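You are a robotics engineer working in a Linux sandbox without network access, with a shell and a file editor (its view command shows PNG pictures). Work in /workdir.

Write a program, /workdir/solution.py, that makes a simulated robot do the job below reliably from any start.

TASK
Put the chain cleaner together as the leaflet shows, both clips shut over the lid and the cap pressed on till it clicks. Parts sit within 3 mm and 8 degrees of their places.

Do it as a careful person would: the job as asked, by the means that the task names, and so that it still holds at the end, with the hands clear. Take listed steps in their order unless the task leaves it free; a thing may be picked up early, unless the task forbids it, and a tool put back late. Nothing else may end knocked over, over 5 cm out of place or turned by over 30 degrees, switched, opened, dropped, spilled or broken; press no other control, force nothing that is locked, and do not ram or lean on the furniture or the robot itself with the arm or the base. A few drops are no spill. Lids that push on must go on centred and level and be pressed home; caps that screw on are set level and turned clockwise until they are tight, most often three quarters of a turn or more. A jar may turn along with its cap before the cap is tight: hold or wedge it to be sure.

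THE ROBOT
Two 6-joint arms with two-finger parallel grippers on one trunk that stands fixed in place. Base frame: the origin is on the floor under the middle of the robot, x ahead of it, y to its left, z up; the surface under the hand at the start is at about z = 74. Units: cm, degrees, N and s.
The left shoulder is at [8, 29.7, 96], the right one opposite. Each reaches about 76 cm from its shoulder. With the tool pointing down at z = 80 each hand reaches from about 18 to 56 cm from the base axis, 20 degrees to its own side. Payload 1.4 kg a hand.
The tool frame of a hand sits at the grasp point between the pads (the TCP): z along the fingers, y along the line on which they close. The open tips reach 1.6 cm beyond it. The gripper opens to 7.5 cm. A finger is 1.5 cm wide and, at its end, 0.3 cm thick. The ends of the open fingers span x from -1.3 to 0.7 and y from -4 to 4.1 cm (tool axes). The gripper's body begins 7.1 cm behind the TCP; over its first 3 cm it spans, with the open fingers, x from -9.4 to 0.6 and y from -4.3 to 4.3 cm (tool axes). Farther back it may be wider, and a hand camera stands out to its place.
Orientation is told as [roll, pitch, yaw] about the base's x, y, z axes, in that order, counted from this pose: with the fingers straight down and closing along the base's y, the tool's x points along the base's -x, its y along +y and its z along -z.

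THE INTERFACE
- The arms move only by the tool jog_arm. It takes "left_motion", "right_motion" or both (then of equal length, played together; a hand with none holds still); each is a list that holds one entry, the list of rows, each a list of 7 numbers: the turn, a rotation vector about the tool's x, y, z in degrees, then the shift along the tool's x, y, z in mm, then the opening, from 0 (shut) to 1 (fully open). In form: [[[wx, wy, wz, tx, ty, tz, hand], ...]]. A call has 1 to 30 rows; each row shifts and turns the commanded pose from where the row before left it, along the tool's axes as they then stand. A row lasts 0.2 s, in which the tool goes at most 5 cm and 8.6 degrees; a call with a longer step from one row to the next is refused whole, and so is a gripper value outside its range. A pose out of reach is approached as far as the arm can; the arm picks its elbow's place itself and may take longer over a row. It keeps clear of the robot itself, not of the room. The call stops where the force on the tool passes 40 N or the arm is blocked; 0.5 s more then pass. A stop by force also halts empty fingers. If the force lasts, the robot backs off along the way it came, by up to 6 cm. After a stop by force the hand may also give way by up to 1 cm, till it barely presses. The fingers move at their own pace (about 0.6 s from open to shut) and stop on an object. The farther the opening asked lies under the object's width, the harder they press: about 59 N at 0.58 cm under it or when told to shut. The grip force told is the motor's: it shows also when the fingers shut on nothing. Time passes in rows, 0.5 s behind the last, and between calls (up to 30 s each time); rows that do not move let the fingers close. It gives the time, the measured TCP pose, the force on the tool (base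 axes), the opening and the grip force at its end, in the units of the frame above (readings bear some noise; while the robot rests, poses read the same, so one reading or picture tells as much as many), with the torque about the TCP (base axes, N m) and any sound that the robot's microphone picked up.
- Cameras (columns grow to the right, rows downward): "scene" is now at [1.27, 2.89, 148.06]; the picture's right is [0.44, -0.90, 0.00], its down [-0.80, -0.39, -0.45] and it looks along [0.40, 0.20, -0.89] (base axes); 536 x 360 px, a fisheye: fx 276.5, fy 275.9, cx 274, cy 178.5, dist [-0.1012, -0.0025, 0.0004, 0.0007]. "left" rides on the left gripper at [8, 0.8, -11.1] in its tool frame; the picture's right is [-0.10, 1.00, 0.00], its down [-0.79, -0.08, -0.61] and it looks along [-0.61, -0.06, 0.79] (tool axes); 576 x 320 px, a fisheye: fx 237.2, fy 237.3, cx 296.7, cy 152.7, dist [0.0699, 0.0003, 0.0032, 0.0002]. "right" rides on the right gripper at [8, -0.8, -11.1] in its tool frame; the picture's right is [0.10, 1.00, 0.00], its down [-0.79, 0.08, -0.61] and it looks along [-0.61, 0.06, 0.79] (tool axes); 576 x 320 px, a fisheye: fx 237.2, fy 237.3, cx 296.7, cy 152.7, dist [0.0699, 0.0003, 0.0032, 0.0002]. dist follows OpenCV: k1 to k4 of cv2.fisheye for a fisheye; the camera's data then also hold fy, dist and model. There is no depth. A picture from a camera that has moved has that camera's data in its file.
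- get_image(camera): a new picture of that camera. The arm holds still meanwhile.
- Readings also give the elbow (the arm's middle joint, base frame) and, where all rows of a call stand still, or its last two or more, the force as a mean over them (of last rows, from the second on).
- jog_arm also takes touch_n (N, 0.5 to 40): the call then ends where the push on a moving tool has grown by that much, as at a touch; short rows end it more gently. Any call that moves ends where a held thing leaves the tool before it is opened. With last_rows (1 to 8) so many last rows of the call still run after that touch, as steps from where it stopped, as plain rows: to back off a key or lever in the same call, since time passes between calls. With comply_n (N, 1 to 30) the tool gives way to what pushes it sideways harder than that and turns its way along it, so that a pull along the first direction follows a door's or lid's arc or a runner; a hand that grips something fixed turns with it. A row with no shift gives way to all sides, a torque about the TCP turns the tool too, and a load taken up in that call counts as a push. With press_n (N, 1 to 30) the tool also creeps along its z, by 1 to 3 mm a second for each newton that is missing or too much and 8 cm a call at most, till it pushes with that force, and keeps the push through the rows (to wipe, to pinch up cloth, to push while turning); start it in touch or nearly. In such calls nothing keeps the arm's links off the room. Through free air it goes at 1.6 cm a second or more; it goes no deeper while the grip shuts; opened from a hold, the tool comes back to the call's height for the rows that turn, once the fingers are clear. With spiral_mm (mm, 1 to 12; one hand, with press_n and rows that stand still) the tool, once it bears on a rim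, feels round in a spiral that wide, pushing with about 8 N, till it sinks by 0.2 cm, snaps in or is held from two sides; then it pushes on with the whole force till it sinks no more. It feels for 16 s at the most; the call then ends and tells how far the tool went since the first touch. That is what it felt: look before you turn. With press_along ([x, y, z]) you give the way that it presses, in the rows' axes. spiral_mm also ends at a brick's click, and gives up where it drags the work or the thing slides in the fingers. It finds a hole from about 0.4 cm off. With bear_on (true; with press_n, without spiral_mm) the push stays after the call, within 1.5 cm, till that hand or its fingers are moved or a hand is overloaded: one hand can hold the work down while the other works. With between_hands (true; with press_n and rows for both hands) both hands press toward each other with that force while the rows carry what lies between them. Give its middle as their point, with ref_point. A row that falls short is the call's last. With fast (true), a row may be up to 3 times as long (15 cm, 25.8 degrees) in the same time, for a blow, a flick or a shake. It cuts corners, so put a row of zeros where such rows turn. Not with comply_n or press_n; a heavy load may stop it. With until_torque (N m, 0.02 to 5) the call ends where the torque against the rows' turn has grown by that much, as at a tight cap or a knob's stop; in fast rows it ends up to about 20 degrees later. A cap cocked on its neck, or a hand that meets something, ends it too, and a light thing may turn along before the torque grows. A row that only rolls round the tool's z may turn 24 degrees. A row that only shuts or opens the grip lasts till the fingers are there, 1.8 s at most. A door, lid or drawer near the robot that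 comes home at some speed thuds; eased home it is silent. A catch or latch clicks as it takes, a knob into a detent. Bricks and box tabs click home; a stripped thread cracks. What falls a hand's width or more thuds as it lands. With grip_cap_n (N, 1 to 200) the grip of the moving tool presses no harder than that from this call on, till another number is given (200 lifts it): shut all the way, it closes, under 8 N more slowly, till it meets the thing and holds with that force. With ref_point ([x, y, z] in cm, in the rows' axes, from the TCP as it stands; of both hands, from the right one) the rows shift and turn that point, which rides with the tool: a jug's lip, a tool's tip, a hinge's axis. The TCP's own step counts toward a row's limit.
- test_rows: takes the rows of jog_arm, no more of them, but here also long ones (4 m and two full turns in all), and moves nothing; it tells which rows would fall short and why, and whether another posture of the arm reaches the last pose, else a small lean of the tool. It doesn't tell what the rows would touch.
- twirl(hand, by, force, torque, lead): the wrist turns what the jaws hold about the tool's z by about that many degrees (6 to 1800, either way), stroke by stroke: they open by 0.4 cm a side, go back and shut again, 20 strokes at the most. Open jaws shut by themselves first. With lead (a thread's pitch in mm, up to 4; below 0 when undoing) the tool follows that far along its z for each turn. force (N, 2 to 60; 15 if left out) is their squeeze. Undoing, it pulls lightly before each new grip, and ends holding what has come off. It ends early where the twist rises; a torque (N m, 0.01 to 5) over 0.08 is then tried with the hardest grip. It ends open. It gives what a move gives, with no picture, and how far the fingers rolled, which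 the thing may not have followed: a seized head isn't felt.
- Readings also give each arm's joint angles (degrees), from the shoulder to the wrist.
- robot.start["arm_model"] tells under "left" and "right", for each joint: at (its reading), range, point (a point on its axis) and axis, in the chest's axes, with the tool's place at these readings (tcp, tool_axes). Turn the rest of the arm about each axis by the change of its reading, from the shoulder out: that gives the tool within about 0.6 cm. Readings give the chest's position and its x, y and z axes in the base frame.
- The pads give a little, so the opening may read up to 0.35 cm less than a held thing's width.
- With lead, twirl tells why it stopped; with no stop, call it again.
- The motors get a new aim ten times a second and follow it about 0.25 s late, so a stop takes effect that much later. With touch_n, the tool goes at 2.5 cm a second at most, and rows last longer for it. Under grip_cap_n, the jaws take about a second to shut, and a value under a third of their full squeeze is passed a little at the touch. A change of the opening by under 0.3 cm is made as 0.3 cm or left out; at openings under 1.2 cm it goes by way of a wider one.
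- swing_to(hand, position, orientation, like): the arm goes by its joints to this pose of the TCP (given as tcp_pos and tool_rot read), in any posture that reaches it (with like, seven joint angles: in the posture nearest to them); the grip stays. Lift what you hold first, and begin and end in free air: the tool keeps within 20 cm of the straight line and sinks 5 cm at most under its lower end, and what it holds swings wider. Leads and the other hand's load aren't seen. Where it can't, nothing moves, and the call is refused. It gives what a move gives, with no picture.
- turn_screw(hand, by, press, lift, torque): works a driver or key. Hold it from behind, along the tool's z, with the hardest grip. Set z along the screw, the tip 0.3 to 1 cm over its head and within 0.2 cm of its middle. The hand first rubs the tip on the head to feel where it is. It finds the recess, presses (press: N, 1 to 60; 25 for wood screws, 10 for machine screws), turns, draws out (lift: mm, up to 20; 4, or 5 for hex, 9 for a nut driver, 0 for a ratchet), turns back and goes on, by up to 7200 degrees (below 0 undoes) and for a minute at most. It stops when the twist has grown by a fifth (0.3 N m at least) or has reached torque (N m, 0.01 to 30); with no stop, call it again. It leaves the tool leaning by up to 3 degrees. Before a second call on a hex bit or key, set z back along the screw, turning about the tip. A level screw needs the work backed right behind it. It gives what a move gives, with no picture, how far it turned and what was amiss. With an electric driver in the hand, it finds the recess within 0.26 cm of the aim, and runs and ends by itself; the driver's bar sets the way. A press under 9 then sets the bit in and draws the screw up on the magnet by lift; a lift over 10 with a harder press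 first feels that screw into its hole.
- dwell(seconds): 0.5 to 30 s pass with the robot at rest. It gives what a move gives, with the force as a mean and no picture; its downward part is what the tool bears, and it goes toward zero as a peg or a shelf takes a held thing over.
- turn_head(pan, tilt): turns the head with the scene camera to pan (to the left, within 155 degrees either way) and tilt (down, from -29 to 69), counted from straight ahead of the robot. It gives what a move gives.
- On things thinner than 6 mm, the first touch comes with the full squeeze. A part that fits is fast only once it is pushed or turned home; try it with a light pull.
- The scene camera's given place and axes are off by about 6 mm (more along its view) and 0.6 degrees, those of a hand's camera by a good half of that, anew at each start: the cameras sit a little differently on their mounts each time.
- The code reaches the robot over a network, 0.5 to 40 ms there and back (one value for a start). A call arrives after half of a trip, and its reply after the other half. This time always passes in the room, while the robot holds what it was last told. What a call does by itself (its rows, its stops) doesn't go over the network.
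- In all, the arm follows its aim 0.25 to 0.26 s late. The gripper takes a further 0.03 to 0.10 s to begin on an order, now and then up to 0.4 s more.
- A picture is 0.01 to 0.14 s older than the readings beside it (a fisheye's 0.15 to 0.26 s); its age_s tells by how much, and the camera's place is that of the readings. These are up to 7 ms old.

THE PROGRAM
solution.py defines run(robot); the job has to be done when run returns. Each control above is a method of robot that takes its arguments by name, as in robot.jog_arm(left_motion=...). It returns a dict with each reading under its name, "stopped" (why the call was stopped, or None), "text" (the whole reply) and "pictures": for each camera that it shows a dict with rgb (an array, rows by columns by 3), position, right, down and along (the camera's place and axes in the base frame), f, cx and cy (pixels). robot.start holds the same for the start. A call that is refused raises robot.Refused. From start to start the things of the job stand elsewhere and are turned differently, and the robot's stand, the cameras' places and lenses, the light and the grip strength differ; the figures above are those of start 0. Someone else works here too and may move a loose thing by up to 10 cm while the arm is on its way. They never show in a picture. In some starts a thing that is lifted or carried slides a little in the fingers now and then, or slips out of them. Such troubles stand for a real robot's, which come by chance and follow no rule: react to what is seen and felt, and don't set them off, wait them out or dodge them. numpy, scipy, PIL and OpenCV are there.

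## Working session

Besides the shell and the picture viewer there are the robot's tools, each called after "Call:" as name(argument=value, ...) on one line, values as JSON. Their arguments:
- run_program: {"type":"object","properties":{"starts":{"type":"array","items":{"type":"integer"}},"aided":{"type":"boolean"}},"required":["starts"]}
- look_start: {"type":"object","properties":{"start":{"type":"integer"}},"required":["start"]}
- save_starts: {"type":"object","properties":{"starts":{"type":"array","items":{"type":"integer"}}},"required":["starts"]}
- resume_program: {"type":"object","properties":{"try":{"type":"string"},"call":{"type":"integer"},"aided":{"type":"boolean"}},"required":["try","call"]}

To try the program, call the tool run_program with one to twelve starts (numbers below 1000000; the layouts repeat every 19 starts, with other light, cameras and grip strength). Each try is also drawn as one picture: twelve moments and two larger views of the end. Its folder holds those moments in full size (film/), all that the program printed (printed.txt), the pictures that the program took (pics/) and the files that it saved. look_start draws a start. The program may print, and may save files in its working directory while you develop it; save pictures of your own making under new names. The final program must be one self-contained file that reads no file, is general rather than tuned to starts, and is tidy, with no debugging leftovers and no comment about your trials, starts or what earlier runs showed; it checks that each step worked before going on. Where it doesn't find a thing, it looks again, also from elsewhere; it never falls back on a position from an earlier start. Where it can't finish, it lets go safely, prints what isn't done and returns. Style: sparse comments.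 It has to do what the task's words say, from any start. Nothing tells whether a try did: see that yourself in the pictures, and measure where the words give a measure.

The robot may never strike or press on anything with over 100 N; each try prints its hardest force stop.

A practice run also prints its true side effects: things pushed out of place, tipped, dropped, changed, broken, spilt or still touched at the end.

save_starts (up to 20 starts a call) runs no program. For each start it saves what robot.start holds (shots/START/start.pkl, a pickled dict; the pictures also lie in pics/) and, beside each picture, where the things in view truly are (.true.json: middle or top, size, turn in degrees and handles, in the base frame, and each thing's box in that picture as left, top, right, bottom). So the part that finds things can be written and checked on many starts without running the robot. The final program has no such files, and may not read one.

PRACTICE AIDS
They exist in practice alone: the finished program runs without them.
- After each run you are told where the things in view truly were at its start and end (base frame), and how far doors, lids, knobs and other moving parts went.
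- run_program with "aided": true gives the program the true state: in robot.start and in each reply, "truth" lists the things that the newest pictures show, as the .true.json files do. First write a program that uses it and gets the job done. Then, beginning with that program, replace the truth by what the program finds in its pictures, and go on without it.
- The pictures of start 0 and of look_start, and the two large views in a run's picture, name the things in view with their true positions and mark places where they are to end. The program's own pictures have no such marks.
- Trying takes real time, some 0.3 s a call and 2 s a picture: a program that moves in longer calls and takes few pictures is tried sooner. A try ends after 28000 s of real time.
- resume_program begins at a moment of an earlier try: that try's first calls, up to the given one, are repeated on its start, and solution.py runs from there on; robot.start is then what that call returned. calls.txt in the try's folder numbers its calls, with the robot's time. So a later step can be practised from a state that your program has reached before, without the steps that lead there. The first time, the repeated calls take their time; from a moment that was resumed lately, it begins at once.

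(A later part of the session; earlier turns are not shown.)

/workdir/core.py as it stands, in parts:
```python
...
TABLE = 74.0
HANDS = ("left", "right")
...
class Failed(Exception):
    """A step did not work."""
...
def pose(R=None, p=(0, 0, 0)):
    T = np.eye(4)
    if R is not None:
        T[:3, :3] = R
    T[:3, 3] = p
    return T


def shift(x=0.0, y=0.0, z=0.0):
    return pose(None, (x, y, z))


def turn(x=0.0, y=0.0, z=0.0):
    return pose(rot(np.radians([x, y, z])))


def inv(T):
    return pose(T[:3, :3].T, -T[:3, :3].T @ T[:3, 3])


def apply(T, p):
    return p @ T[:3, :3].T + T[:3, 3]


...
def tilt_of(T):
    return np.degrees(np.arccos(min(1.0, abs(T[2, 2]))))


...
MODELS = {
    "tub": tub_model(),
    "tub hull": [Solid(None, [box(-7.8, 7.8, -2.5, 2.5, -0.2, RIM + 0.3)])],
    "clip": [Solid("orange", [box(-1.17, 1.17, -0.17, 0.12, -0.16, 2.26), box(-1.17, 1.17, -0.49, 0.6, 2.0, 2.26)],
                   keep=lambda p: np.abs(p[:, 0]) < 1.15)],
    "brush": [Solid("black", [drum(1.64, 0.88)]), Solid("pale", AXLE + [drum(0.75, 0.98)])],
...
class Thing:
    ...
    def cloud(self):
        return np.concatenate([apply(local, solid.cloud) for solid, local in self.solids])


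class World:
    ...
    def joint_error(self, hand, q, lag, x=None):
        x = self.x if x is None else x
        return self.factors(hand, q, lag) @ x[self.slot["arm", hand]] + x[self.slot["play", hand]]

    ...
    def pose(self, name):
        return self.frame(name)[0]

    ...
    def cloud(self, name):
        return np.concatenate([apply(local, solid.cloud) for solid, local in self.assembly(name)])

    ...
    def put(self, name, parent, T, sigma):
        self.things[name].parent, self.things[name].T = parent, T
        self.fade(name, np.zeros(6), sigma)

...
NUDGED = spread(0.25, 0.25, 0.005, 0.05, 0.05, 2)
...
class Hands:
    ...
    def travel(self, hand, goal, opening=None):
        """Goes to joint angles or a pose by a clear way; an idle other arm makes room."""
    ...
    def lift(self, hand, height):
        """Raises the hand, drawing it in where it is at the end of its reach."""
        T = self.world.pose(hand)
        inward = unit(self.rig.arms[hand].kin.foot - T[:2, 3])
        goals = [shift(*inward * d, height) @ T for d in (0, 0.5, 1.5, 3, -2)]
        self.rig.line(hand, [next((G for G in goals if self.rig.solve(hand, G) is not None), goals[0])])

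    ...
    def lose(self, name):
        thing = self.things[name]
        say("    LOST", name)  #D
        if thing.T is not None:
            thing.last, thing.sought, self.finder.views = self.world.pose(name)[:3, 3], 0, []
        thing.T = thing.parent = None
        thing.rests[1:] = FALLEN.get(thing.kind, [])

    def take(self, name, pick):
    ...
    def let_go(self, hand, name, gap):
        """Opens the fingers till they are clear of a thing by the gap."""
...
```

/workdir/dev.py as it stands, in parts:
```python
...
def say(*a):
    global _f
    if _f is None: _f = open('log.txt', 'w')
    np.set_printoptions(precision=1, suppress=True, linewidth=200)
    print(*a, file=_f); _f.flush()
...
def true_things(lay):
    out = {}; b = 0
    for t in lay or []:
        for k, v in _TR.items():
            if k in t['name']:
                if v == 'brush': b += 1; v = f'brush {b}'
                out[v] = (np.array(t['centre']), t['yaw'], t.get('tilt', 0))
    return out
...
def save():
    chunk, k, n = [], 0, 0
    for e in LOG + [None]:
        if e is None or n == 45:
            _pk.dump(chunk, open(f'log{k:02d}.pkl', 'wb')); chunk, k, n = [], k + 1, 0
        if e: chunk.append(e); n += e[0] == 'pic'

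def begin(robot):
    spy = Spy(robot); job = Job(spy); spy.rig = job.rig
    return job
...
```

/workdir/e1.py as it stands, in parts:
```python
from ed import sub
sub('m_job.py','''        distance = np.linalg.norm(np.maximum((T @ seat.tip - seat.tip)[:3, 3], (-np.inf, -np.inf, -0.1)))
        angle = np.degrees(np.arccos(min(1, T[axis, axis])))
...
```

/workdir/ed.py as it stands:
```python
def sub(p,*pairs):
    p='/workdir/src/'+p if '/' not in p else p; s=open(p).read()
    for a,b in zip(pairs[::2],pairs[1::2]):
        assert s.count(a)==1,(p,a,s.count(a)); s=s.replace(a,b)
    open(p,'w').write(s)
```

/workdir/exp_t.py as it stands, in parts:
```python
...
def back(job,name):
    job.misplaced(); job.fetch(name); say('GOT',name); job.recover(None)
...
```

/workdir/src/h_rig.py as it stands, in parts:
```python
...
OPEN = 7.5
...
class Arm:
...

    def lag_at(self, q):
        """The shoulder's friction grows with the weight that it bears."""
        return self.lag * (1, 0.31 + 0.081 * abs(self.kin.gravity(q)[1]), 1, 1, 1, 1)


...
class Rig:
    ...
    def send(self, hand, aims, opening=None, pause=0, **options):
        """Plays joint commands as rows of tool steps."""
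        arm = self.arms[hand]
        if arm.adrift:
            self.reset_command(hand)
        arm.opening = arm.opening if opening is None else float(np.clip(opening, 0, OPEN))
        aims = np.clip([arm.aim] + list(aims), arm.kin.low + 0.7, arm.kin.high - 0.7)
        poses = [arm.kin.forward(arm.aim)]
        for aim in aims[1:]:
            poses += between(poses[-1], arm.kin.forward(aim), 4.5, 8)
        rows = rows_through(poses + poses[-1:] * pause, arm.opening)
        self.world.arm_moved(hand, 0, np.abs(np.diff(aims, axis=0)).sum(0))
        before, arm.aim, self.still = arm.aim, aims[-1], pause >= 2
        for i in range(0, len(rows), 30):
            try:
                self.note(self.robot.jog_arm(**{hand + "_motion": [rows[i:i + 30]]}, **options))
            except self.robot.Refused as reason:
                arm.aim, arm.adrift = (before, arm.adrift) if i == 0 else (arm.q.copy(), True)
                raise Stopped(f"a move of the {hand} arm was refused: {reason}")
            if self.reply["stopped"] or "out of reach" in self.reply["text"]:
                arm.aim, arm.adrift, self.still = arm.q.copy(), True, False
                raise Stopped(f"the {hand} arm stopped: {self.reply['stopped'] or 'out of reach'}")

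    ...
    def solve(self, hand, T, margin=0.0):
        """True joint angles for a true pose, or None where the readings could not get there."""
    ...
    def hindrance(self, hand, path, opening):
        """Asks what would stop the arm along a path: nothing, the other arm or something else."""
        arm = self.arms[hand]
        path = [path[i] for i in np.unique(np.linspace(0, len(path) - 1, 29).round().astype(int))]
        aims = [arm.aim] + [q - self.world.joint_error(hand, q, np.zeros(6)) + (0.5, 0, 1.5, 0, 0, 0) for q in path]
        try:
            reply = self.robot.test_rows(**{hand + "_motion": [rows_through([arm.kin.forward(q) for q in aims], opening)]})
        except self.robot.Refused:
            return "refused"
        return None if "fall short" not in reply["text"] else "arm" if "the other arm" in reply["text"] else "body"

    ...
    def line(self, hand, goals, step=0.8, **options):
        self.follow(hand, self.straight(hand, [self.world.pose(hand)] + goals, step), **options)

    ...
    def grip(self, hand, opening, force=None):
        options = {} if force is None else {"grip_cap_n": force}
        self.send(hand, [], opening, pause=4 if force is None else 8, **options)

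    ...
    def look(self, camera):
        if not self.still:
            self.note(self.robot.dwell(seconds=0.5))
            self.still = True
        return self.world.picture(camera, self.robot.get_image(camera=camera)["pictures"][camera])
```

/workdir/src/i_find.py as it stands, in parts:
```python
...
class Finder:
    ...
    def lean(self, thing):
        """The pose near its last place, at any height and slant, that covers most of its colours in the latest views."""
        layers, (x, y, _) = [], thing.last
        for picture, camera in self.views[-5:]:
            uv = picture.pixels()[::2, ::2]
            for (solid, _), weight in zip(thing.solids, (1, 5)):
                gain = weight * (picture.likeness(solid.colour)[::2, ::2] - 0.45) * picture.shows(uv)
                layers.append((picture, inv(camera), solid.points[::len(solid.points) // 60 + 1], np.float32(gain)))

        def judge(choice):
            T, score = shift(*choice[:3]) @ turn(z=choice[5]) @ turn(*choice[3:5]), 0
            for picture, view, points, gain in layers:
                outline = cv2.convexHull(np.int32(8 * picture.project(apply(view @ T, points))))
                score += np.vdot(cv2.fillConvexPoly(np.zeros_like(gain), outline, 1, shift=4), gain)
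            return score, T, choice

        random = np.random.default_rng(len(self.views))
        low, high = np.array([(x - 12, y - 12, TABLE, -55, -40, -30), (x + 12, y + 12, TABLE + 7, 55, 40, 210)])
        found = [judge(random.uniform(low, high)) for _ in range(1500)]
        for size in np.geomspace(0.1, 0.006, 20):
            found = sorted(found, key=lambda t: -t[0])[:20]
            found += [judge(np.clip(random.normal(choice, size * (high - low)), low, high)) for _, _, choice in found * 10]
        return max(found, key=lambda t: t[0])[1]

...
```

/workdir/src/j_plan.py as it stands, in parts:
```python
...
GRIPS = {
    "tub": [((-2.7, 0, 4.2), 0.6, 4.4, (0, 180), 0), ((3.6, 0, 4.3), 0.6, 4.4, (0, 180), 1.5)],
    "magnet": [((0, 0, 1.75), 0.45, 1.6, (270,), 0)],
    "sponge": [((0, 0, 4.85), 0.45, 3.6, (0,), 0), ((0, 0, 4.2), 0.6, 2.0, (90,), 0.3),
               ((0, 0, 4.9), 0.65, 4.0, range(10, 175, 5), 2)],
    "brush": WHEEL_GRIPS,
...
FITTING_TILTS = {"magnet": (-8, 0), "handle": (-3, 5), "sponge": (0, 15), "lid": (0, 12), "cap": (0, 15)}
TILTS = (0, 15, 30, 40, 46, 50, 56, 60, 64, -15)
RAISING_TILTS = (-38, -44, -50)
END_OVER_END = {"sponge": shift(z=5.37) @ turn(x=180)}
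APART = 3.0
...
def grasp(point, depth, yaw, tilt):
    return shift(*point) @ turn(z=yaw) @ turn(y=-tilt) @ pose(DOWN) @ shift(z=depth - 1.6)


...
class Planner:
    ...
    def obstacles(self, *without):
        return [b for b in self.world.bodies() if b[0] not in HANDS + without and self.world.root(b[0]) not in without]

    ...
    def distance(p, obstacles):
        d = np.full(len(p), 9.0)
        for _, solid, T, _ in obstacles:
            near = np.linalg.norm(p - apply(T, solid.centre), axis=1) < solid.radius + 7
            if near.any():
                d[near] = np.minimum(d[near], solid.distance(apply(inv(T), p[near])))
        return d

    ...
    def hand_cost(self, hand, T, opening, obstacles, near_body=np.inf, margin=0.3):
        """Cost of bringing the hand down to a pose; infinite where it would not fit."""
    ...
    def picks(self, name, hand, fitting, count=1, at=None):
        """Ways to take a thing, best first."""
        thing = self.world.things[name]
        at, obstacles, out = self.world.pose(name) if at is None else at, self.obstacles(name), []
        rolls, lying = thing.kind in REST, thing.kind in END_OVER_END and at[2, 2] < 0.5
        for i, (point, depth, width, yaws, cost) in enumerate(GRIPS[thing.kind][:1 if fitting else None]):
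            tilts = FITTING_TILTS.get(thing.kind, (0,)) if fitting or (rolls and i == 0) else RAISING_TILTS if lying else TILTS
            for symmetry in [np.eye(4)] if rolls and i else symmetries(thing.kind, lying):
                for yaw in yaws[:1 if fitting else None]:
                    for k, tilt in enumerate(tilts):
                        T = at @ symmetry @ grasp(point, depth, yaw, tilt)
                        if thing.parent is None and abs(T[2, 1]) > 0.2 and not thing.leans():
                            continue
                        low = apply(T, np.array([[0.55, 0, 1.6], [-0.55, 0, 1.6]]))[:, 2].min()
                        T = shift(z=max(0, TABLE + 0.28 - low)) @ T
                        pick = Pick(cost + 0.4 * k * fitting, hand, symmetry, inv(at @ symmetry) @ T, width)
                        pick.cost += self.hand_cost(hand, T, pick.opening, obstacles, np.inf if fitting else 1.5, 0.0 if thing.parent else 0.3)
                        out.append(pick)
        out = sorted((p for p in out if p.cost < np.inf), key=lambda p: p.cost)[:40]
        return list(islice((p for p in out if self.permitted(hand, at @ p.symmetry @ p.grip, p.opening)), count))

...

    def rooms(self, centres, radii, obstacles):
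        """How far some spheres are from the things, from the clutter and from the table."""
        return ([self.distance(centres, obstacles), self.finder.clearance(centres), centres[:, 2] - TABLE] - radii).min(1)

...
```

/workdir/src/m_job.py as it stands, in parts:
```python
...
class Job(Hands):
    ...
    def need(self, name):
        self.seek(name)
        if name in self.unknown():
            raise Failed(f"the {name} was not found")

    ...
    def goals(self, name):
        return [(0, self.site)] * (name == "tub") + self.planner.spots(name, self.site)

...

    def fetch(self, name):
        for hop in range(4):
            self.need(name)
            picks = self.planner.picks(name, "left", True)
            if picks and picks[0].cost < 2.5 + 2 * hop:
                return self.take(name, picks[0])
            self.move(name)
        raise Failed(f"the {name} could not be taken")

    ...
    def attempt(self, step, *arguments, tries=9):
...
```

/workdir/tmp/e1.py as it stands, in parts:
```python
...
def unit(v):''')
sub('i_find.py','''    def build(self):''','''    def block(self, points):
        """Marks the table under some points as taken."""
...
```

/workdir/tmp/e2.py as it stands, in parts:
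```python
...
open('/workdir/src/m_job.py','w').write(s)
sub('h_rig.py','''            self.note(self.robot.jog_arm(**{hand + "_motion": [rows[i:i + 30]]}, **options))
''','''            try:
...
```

```bash
cd /workdir && export OMP_NUM_THREADS=1 OPENBLAS_NUM_THREADS=1; cp -r src src_049; python3 - <<'E'
from ed import sub
sub('h_rig.py',"""        aims = [arm.aim] + [q - self.world.joint_error(hand, q, np.zeros(6)) + (0.5, 0, 1.5, 0, 0, 0) for q in path]
""","""        aims = arm.within_range([arm.aim] + [q - self.world.joint_error(hand, q, np.zeros(6)) + (0.5, 0, 1.5, 0, 0, 0) for q in path])
""",
"aims = np.clip([arm.aim] + list(aims), arm.kin.low + 0.7, arm.kin.high - 0.7)","aims = arm.within_range([arm.aim] + list(aims))",
"""    def lag_at(self, q):""","""    def within_range(self, q):
        return np.clip(q, self.kin.low + 0.7, self.kin.high - 0.7)

    def lag_at(self, q):""")
sub('i_find.py',"(x - 12, y - 12, TABLE, -55, -40, -30), (x + 12, y + 12, TABLE + 7, 55, 40, 210)","(x - 14, y - 14, TABLE, -110, -40, -30), (x + 14, y + 14, TABLE + 7, 250, 40, 210)",
"turn(z=choice[5]) @ turn(*choice[3:5])","turn(z=choice[5]) @ turn(y=choice[4]) @ turn(x=choice[3])")
sub('j_plan.py',
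"""END_OVER_END =""","""OVERTURNED_GRIP, OVERTURNED_TILTS = ((6.3, 0, 0.55), 0.8, 4.96, (0,), 0), (-130, -140, -150, -160)
END_OVER_END =""",
"""        for i, (point, depth, width, yaws, cost) in enumerate(GRIPS[thing.kind][:1 if fitting else None]):
            tilts = FITTING_TILTS.get(thing.kind, (0,)) if fitting or (rolls and i == 0) else RAISING_TILTS if lying else TILTS
""","""        grips = [OVERTURNED_GRIP] if name == "lid" and at[2, 2] < 0 else GRIPS[thing.kind][:1 if fitting else None]
        for i, (point, depth, width, yaws, cost) in enumerate(grips):
            tilts = FITTING_TILTS.get(thing.kind, (0,)) if fitting or (rolls and i == 0) else RAISING_TILTS if lying else TILTS
            tilts = OVERTURNED_TILTS if OVERTURNED_GRIP in grips else tilts
""",
"""    def rooms(self""","""    def somersault(self, pick, goals):
        \"\"\"The hand's way for standing the overturned lid on its far end and laying it down upright.\"\"\"
        (point, depth, *_), obstacles = OVERTURNED_GRIP, self.obstacles("lid")
        tilt, foot, corners = 180 - tilt_of(pick.grip), shift(-7.8), MODELS["lid"][0].corners
        way = []
        for t in np.linspace(1, 0, 9):
            T = foot @ turn(y=(55 - tilt) * t) @ inv(foot)
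            way.append(shift(z=0.1 - 0.6 * t - apply(T, corners)[:, 2].min()) @ T @ grasp(point, 0.4 + 0.4 * t, 0, -tilt * t))
        for goal in (goal @ turn(z=a) for _, goal in goals for a in (0, 180)):
            if all(self.hand_cost(pick.hand, goal @ T, pick.opening, obstacles) < 4 for T in way):
                return [goal @ T for T in way]

    def rooms(self""")
sub('m_job.py',
"""    def fetch(self, name):
        for hop in range(4):
            self.need(name)
""","""    def turn_over(self):
        \"\"\"Rights the lid when it lies on its back. Lightly held, it swivels between the pads.\"\"\"
        picks = sorted((p for hand in HANDS for p in self.planner.picks("lid", hand, False, 3)), key=lambda p: p.cost)
        for pick in picks:
            way = self.planner.somersault(pick, self.goals("lid"))
            if way:
                say("  TURN OVER", pick.hand, round(pick.cost, 1), round(tilt_of(pick.grip)), way[-1][:3, 3])  #D
                self.take("lid", pick)
                self.rig.grip(pick.hand, 0, 8)
                self.travel(pick.hand, shift(z=2.5) @ way[0])
                self.rig.look(pick.hand)  #D
                self.rig.line(pick.hand, way, free=False)
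                self.rig.look(pick.hand)  #D
                self.let_go(pick.hand, "lid", 0.75)
                self.world.put("lid", None, way[-1] @ inv(grasp(OVERTURNED_GRIP[0], 0.4, 0, 0)), NUDGED)
                self.lift(pick.hand, 4)
                return self.lose("lid")
        raise Failed("the lid lies on its back")

    def fetch(self, name):
        for hop in range(4):
            self.need(name)
            if name == "lid" and self.world.pose(name)[2, 2] < -0.5:
                self.turn_over()
                continue
""")
E
cat > exp_drop.py <<'E'
def run(robot):
    job=begin(robot); t0=_time.process_time(); w0=_time.time()
    rng=np.random.default_rng(int(abs(robot.start['left_tcp_pos'][0]*1000)))
    tr=lambda: true_things(job.rig.robot.truth)
    try:
        job.attempt(job.prepare, tries=3)
        for n in ("sponge",): job.attempt(job.fit, n); job.done.append(n)
        job.done.append("handle")
        for k in range(6):
            job.attempt(job.fetch, "lid", tries=2); say("FETCHED",tr().get("lid"))
            if k==5: break
            job.need("tub"); tub=job.world.pose("tub"); lid=job.things["lid"]; P=job.planner
            while True:
                T=tub@shift(rng.uniform(-3,9),rng.uniform(-6,6))@turn(z=rng.uniform(-40,40))
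                h=next(h for h in np.arange(0.5,9,.5) if P.distance(apply(shift(z=h)@T,lid.cloud()),P.obstacles("left")).min()>1.0)
                T=shift(z=h+1)@T
                if h>3 and job.rig.solve("left",T@inv(lid.T),3) is not None: break
            job.travel("left",T@inv(lid.T)); job.rig.grip("left",OPEN); job.lose("lid"); job.lift("left",3); job.rig.look("left")
            say("DROPPED",k,job.rig.robot.n,lid.last,tr().get("lid"))
        say("ALL DONE")
    except Exception: say(_tb.format_exc())
    say('cpu',round(_time.process_time()-t0),'wall',round(_time.time()-w0),'calls',job.rig.robot.n)
    save()
E
cat > dl.sh <<'E'
for d in runs/$1_start*; do echo "== ${d##*start}"; awk '/DROPPED/ {on=1} on' $d/log.txt | grep "DROPPED\|FETCHED\|TURN\|FAILED\|DONE\|took lid\|move lid\|Failed\|Error$2" | grep -v "raise\|File" | sed 's/array//g; s/\(\.[0-9][0-9]\)[0-9]*/\1/g' | cut -c1-110; done
E
chmod +x dl.sh; ./build.sh exp_drop.py
```

```text
(no output)
```

Call:
run_program(starts=[0,2,6,12], aided=true)

```text
start 0: the program ran to its end; ended at 429 s after 222 calls; force stops 0; side effects: cc lid is still touched; picture: runs/050_start0/film.png
truly, at the start (base frame, cm): blue cleaner tub middle [35.6, 14.5, 76.4], turned 1.0 degrees; round magnet middle [36.9, -6.6, 75.1], turned 162.0 degrees; yellow sponge middle [43.8, 22.3, 76.7], turned 58.0 degrees; brush wheel middle [55.5, 6.9, 75.6], turned 132.0 degrees; paddle wheel middle [41.3, 5.8, 75.6], turned -117.0 degrees; brush wheel middle [50.1, 13.8, 75.6], turned -174.0 degrees; clear cleaner lid middle [47.4, -9.5, 75.8], turned -118.0 degrees; black handle middle [34.4, 28.0, 75.1], turned 6.0 degrees; orange filler cap middle [35.3, 8.2, 74.6], turned -102.0 degrees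; back orange clip middle [36.4, 19.6, 77.6], turned to 80.0 degrees (shut 0.0, open 80.0); front orange clip middle [36.5, 11.6, 77.6], turned to 80.0 degrees (shut 0.0, open 80.0); twenty-one tooth sprocket middle [23.9, -24.6, 77.7], turned -107.0 degrees; sixteen tooth sprocket middle [35.1, -24.4, 77.7], turned -119.0 degrees; thirteen tooth sprocket middle [44.5, -25.2, 77.7], turned -112.0 degrees; scrap tray middle [47.2, 40.8, 75.1], turned -90.0 degrees; fifteen tooth sprocket middle [34.1, -34.4, 77.7], turned -83.0 degrees
truly, at the end (base frame, cm): blue cleaner tub middle [35.6, 18.5, 76.4], turned -20.0 degrees; round magnet middle [36.9, -6.6, 75.1], turned 162.0 degrees; yellow sponge middle [41.7, 17.5, 77.1], turned -20.0 degrees; brush wheel middle [55.5, 6.9, 75.6], turned 132.0 degrees; paddle wheel middle [41.3, 5.8, 75.6], turned -117.0 degrees; brush wheel middle [50.1, 13.8, 75.6], turned -174.0 degrees; clear cleaner lid middle [28.8, 19.6, 79.7], turned -21.0 degrees; black handle middle [42.0, 30.9, 75.1], turned 90.0 degrees; front orange clip middle [35.5, 15.5, 77.3], turned to 95.0 degrees (shut 0.0, open 80.0); seventeen tooth sprocket middle [23.3, -46.2, 77.7], turned -68.0 degrees; nineteen tooth sprocket middle [23.5, -36.0, 77.7], turned -104.0 degrees; blue spacer middle [22.3, -55.7, 77.1], turned -90.0 degrees; fourteen tooth sprocket middle [33.5, -44.6, 77.7], turned -74.0 degrees; blue spacer middle [28.7, -55.7, 77.1], turned -90.0 degrees; scrap tray middle [47.2, 40.8, 75.1], turned -90.0 degrees; fifteen tooth sprocket middle [34.1, -34.4, 77.7], turned -83.0 degrees
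truly, parts that move: back orange clip turns from 0 (shut) to 80 (open) degrees: 80 at the start, 80 to 80.3 on the way, 80.3 at the end; front orange clip turns from 0 (shut) to 80 (open) degrees: 80 at the start, 80 to 95 on the way, 95 at the end

start 2: the program ran to its end; ended at 358 s after 185 calls; force stops 0; side effects: cc lid is still touched; picture: runs/050_start2/film.png
truly, at the start (base frame, cm): blue cleaner tub middle [47.9, 12.6, 76.4], turned -102.0 degrees; round magnet middle [46.9, -7.2, 75.1], turned -11.0 degrees; yellow sponge middle [51.0, -11.8, 76.7], turned 169.0 degrees; brush wheel middle [46.9, 25.2, 75.6], turned -42.0 degrees; paddle wheel middle [64.4, 31.5, 75.6], turned 179.0 degrees; brush wheel middle [58.2, 14.2, 75.6], turned 90.0 degrees; clear cleaner lid middle [57.3, -7.0, 75.8], turned -89.0 degrees; black handle middle [60.3, 5.4, 75.1], turned 98.0 degrees; seventeen tooth sprocket middle [28.3, -41.2, 77.7], turned -68.0 degrees; blue spacer middle [27.3, -50.7, 77.1], turned -90.0 degrees; fourteen tooth sprocket middle [38.5, -39.6, 77.7], turned -74.0 degrees; blue spacer middle [33.7, -50.7, 77.1], turned -90.0 degrees; nineteen tooth sprocket middle [28.5, -31.0, 77.7], turned -104.0 degrees; blue spacer middle [40.1, -50.7, 77.1], turned -90.0 degrees; front orange clip middle [44.9, 12.4, 77.6], turned to 80.0 degrees (shut 0.0, open 80.0); fifteen tooth sprocket middle [39.1, -29.4, 77.7], turned -83.0 degrees
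truly, at the end (base frame, cm): blue cleaner tub middle [34.0, 18.8, 76.4], turned -17.0 degrees; round magnet middle [46.9, -7.2, 75.1], turned -11.0 degrees; yellow sponge middle [40.1, 18.2, 77.1], turned 163.0 degrees; brush wheel middle [46.9, 25.2, 75.6], turned -42.0 degrees; paddle wheel middle [64.4, 31.5, 75.6], turned 179.0 degrees; clear cleaner lid middle [41.6, 5.4, 75.9], turned 177.0 degrees; black handle middle [60.3, 5.4, 75.1], turned 98.0 degrees; orange filler cap middle [63.6, 0.5, 74.6], turned -71.0 degrees; front orange clip middle [33.9, 15.8, 77.5], turned to 85.4 degrees (shut 0.0, open 80.0); back orange clip middle [36.3, 23.4, 77.6], turned to 80.2 degrees (shut 0.0, open 80.0); sixteen tooth sprocket middle [40.1, -19.4, 77.7], turned -119.0 degrees; seventeen tooth sprocket middle [28.3, -41.2, 77.7], turned -68.0 degrees; blue spacer middle [27.3, -50.7, 77.1], turned -90.0 degrees; thirteen tooth sprocket middle [49.5, -20.2, 77.7], turned -112.0 degrees; twenty-one tooth sprocket middle [28.9, -19.6, 77.7], turned -107.0 degrees; nineteen tooth sprocket middle [28.5, -31.0, 77.7], turned -104.0 degrees
truly, parts that move: front orange clip turns from 0 (shut) to 80 (open) degrees: 80 at the start, 80 to 85.4 on the way, 85.4 at the end; back orange clip turns from 0 (shut) to 80 (open) degrees: 80 at the start, 80 to 80.2 on the way, 80.2 at the end

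start 6: the program ran to its end; ended at 367 s after 197 calls; force stops 0; side effects: none; picture: runs/050_start6/film.png
truly, at the start (base frame, cm): blue cleaner tub middle [34.2, 16.2, 76.4], turned 18.0 degrees; round magnet middle [28.5, 5.0, 75.1], turned 82.0 degrees; yellow sponge middle [55.9, 1.6, 76.7], turned 162.0 degrees; brush wheel middle [58.7, 18.0, 75.6], turned -52.0 degrees; paddle wheel middle [45.2, 2.3, 75.6], turned -16.0 degrees; brush wheel middle [36.4, 30.8, 75.6], turned -4.0 degrees; clear cleaner lid middle [53.8, -7.3, 75.8], turned 0.0 degrees; black handle middle [45.6, 23.3, 75.1], turned -3.0 degrees; orange filler cap middle [36.4, 7.6, 74.6], turned -137.0 degrees; fourteen tooth sprocket middle [33.5, -44.6, 77.7], turned -74.0 degrees; seventeen tooth sprocket middle [23.3, -46.2, 77.7], turned -68.0 degrees; nineteen tooth sprocket middle [23.5, -36.0, 77.7], turned -104.0 degrees; back orange clip middle [33.5, 21.3, 77.6], turned to 80.0 degrees (shut 0.0, open 80.0); fifteen tooth sprocket middle [34.1, -34.4, 77.7], turned -83.0 degrees; blue spacer middle [28.7, -55.7, 77.1], turned -90.0 degrees; front orange clip middle [35.9, 13.7, 77.6], turned to 80.0 degrees (shut 0.0, open 80.0)
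truly, at the end (base frame, cm): blue cleaner tub middle [35.1, 18.7, 76.4], turned -20.0 degrees; round magnet middle [28.5, 5.0, 75.1], turned 82.0 degrees; yellow sponge middle [41.3, 17.7, 77.1], turned 160.0 degrees; paddle wheel middle [45.2, 2.3, 75.6], turned -16.0 degrees; brush wheel middle [25.4, 37.2, 75.7], turned -21.0 degrees; clear cleaner lid middle [42.7, 25.3, 75.8], turned -18.0 degrees; black handle middle [33.5, 51.3, 75.1], turned -149.0 degrees; orange filler cap middle [36.4, 7.6, 74.6], turned -137.0 degrees; back orange clip middle [37.6, 23.3, 77.3], turned to 95.0 degrees (shut 0.0, open 80.0); front orange clip middle [34.9, 15.7, 77.6], turned to 80.3 degrees (shut 0.0, open 80.0); seventeen tooth sprocket middle [23.3, -46.2, 77.7], turned -68.0 degrees; nineteen tooth sprocket middle [23.5, -36.0, 77.7], turned -104.0 degrees; scrap tray middle [47.2, 40.8, 75.1], turned -90.0 degrees; blue spacer middle [22.3, -55.7, 77.1], turned -90.0 degrees; fourteen tooth sprocket middle [33.5, -44.6, 77.7], turned -74.0 degrees; blue spacer middle [28.7, -55.7, 77.1], turned -90.0 degrees
truly, parts that move: back orange clip turns from 0 (shut) to 80 (open) degrees: 80 at the start, 80 to 95 on the way, 95 at the end; front orange clip turns from 0 (shut) to 80 (open) degrees: 80 at the start, 80 to 80.3 on the way, 80.3 at the end

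start 12: the program ran to its end; ended at 454 s after 259 calls; force stops 0; side effects: none; picture: runs/050_start12/film.png
truly, at the start (base frame, cm): blue cleaner tub middle [47.9, -5.1, 76.4], turned -97.0 degrees; round magnet middle [45.6, -16.3, 75.1], turned 14.0 degrees; yellow sponge middle [56.0, 0.0, 76.7], turned -42.0 degrees; brush wheel middle [29.5, -3.6, 75.6], turned -150.0 degrees; paddle wheel middle [47.9, 15.0, 75.6], turned -22.0 degrees; brush wheel middle [38.2, 2.0, 75.6], turned 122.0 degrees; clear cleaner lid middle [54.2, -27.7, 75.8], turned -99.0 degrees; black handle middle [54.4, 14.8, 75.1], turned 6.0 degrees; orange filler cap middle [44.9, -22.5, 74.6], turned 19.0 degrees; front orange clip middle [45.0, -5.6, 77.6], turned to 80.0 degrees (shut 0.0, open 80.0); sixteen tooth sprocket middle [35.1, -39.4, 77.7], turned -119.0 degrees; twenty-one tooth sprocket middle [23.9, -39.6, 77.7], turned -107.0 degrees; thirteen tooth sprocket middle [44.5, -40.2, 77.7], turned -112.0 degrees; scrap tray middle [47.2, 25.8, 75.1], turned -90.0 degrees; fifteen tooth sprocket middle [34.1, -49.4, 77.7], turned -83.0 degrees; new seal middle [43.7, 34.5, 74.5], turned -90.0 degrees
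truly, at the end (base frame, cm): blue cleaner tub middle [35.8, 15.7, 76.4], turned -23.0 degrees; round magnet middle [45.7, -16.5, 75.1], turned 14.0 degrees; yellow sponge middle [41.8, 14.4, 77.1], turned -23.0 degrees; brush wheel middle [29.5, -3.6, 75.6], turned -150.0 degrees; paddle wheel middle [47.9, 15.0, 75.6], turned -22.0 degrees; brush wheel middle [43.9, -12.2, 75.7], turned 115.0 degrees; clear cleaner lid middle [34.4, 3.3, 75.8], turned 171.0 degrees; black handle middle [54.4, 14.8, 75.1], turned 6.0 degrees; orange filler cap middle [44.9, -22.5, 74.6], turned 19.0 degrees; front orange clip middle [35.4, 12.7, 77.3], turned to 92.0 degrees (shut 0.0, open 80.0); back orange clip middle [38.5, 20.0, 77.6], turned to 80.3 degrees (shut 0.0, open 80.0); scrap tray middle [47.2, 25.8, 75.1], turned -90.0 degrees; new seal middle [43.7, 34.5, 74.5], turned -90.0 degrees; worn seal middle [51.7, 34.5, 74.5], turned -90.0 degrees; twenty-one tooth sprocket middle [23.9, -39.6, 77.7], turned -107.0 degrees; sixteen tooth sprocket middle [35.1, -39.4, 77.7], turned -119.0 degrees
truly, parts that move: front orange clip turns from 0 (shut) to 80 (open) degrees: 80 at the start, 80 to 92 on the way, 92 at the end; back orange clip turns from 0 (shut) to 80 (open) degrees: 80 at the start, 80 to 80.3 on the way, 80.3 at the end
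```

```bash
cd /workdir && cat dl.sh && ./dl.sh 050 '\|leaning\|identify lid' | cut -c1-220 | head -150
```

```text
for d in runs/$1_start*; do echo "== ${d##*start}"; awk '/DROPPED/ {on=1} on' $d/log.txt | grep "DROPPED\|FETCHED\|TURN\|FAILED\|DONE\|took lid\|move lid\|Failed\|Error$2" | grep -v "raise\|File" | sed 's/array//g; s/\(\.[0-9][0-9]\)[0-9]*/\1/g' | cut -c1-110; done
== 0
DROPPED 0 200 [32.3 18.7 81.9] (([29.7, 19.3, 78.9]), -17.0, 32)
      identify lid [32.1 16.8] 152 0.69 1.29 
      identify lid [23.8 20.7] 158 0.43 0.86 
  FAILED the lid is not where it was
      identify lid [33.2 17.1] 155 0.67 1.06 
      identify lid [29.4 17.6] 147 0.72 1.54 
      identify lid [28.2 18.5] 158 0.67 1.01 
  FAILED the lid is not where it was
    job.attempt(job.fetch, "lid", tries=2); say("FETCHED",tr().get("lid"))
== 12
DROPPED 0 202 [35.3 13.5 81.7] (([34.4,  3.3, 75.8]), 171.0, 180)
      leaning [34.4  3.3 77.2] -10 11 0.79 0.81 0.78
  TURN OVER right 2.2 20 [ 26.5 -12.7  75.8]
  FAILED the right arm stopped: out of reach
  TURN OVER right 2.1 20 [33.5  4.1 75.8]
  FAILED the right arm stopped: out of reach
    job.attempt(job.fetch, "lid", tries=2); say("FETCHED",tr().get("lid"))
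== 2
DROPPED 0 168 [42.6 13.8 81.9] (([41.5,  5.4, 75.9]), 175.0, 153)
      identify lid [43.1  3.8] -10 0.86 1.59 
      identify lid [42.5  4.3] -7 0.74 0.94 
  FAILED the lid is not where it was
      identify lid [43.6  4. ] -7 0.8 1.21 
      identify lid [42.6  4. ] -7 0.84 1.51 
      identify lid [41.7  4.4] -2 0.66 0.81 
  FAILED the lid is not where it was
    job.attempt(job.fetch, "lid", tries=2); say("FETCHED",tr().get("lid"))
== 6
DROPPED 0 189 [39.6 19.2 81.9] (([42.7, 25.3, 75.8]), -18.0, 180)
      identify lid [46.2 24.4] 160 0.86 1.16 
      identify lid [44.9 24.2] 162 0.8 0.91 
      leaning [43.  24.7 77.6] -19 4 0.96 0.90 0.68
  FAILED the lid lies on its back
  FAILED the lid lies on its back
    job.attempt(job.fetch, "lid", tries=2); say("FETCHED",tr().get("lid"))
<run_path>.Failed: the lid lies on its back
```

```bash
cd /workdir && diff -r src_049 src; cat exp_drop.py; wc -l src/*
```

```text
diff -r src_049/h_rig.py src/h_rig.py
22a23,25
>     def within_range(self, q):
>         return np.clip(q, self.kin.low + 0.7, self.kin.high - 0.7)
> 
72c75
<         aims = np.clip([arm.aim] + list(aims), arm.kin.low + 0.7, arm.kin.high - 0.7)
---
>         aims = arm.within_range([arm.aim] + list(aims))
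108c111
<         aims = [arm.aim] + [q - self.world.joint_error(hand, q, np.zeros(6)) + (0.5, 0, 1.5, 0, 0, 0) for q in path]
---
>         aims = arm.within_range([arm.aim] + [q - self.world.joint_error(hand, q, np.zeros(6)) + (0.5, 0, 1.5, 0, 0, 0) for q in path])
diff -r src_049/i_find.py src/i_find.py
157c157
<             T, score = shift(*choice[:3]) @ turn(z=choice[5]) @ turn(*choice[3:5]), 0
---
>             T, score = shift(*choice[:3]) @ turn(z=choice[5]) @ turn(y=choice[4]) @ turn(x=choice[3]), 0
164c164
<         low, high = np.array([(x - 12, y - 12, TABLE, -55, -40, -30), (x + 12, y + 12, TABLE + 7, 55, 40, 210)])
---
>         low, high = np.array([(x - 14, y - 14, TABLE, -110, -40, -30), (x + 14, y + 14, TABLE + 7, 250, 40, 210)])
diff -r src_049/j_plan.py src/j_plan.py
22a23
> OVERTURNED_GRIP, OVERTURNED_TILTS = ((6.3, 0, 0.55), 0.8, 4.96, (0,), 0), (-130, -140, -150, -160)
133c134,135
<         for i, (point, depth, width, yaws, cost) in enumerate(GRIPS[thing.kind][:1 if fitting else None]):
---
>         grips = [OVERTURNED_GRIP] if name == "lid" and at[2, 2] < 0 else GRIPS[thing.kind][:1 if fitting else None]
>         for i, (point, depth, width, yaws, cost) in enumerate(grips):
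134a137
>             tilts = OVERTURNED_TILTS if OVERTURNED_GRIP in grips else tilts
241a245,256
> 
>     def somersault(self, pick, goals):
>         """The hand's way for standing the overturned lid on its far end and laying it down upright."""
>         (point, depth, *_), obstacles = OVERTURNED_GRIP, self.obstacles("lid")
>         tilt, foot, corners = 180 - tilt_of(pick.grip), shift(-7.8), MODELS["lid"][0].corners
>         way = []
>         for t in np.linspace(1, 0, 9):
>             T = foot @ turn(y=(55 - tilt) * t) @ inv(foot)
>             way.append(shift(z=0.1 - 0.6 * t - apply(T, corners)[:, 2].min()) @ T @ grasp(point, 0.4 + 0.4 * t, 0, -tilt * t))
>         for goal in (goal @ turn(z=a) for _, goal in goals for a in (0, 180)):
>             if all(self.hand_cost(pick.hand, goal @ T, pick.opening, obstacles) < 4 for T in way):
>                 return [goal @ T for T in way]
diff -r src_049/m_job.py src/m_job.py
172a173,191
>     def turn_over(self):
>         """Rights the lid when it lies on its back. Lightly held, it swivels between the pads."""
>         picks = sorted((p for hand in HANDS for p in self.planner.picks("lid", hand, False, 3)), key=lambda p: p.cost)
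>         for pick in picks:
>             way = self.planner.somersault(pick, self.goals("lid"))
>             if way:
>                 say("  TURN OVER", pick.hand, round(pick.cost, 1), round(tilt_of(pick.grip)), way[-1][:3, 3])  #D
>                 self.take("lid", pick)
>                 self.rig.grip(pick.hand, 0, 8)
>                 self.travel(pick.hand, shift(z=2.5) @ way[0])
>                 self.rig.look(pick.hand)  #D
>                 self.rig.line(pick.hand, way, free=False)
>                 self.rig.look(pick.hand)  #D
>                 self.let_go(pick.hand, "lid", 0.75)
>                 self.world.put("lid", None, way[-1] @ inv(grasp(OVERTURNED_GRIP[0], 0.4, 0, 0)), NUDGED)
>                 self.lift(pick.hand, 4)
>                 return self.lose("lid")
>         raise Failed("the lid lies on its back")
> 
175a195,197
>             if name == "lid" and self.world.pose(name)[2, 2] < -0.5:
>                 self.turn_over()
>                 continue
def run(robot):
    job=begin(robot); t0=_time.process_time(); w0=_time.time()
    rng=np.random.default_rng(int(abs(robot.start['left_tcp_pos'][0]*1000)))
    tr=lambda: true_things(job.rig.robot.truth)
    try:
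        job.attempt(job.prepare, tries=3)
        for n in ("sponge",): job.attempt(job.fit, n); job.done.append(n)
        job.done.append("handle")
        for k in range(6):
            job.attempt(job.fetch, "lid", tries=2); say("FETCHED",tr().get("lid"))
            if k==5: break
            job.need("tub"); tub=job.world.pose("tub"); lid=job.things["lid"]; P=job.planner
            while True:
                T=tub@shift(rng.uniform(-3,9),rng.uniform(-6,6))@turn(z=rng.uniform(-40,40))
                h=next(h for h in np.arange(0.5,9,.5) if P.distance(apply(shift(z=h)@T,lid.cloud()),P.obstacles("left")).min()>1.0)
                T=shift(z=h+1)@T
                if h>3 and job.rig.solve("left",T@inv(lid.T),3) is not None: break
            job.travel("left",T@inv(lid.T)); job.rig.grip("left",OPEN); job.lose("lid"); job.lift("left",3); job.rig.look("left")
            say("DROPPED",k,job.rig.robot.n,lid.last,tr().get("lid"))
        say("ALL DONE")
    except Exception: say(_tb.format_exc())
    say('cpu',round(_time.process_time()-t0),'wall',round(_time.time()-w0),'calls',job.rig.robot.n)
    save()
   100 src/a_base.py
    77 src/b_shapes.py
    63 src/c_models.py
   134 src/d_picture.py
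    74 src/e_kin.py
   363 src/g_world.py
   185 src/h_rig.py
   219 src/i_find.py
   365 src/j_plan.py
   280 src/k_hands.py
   564 src/m_job.py
    11 src/z_run.py
  2435 total
```

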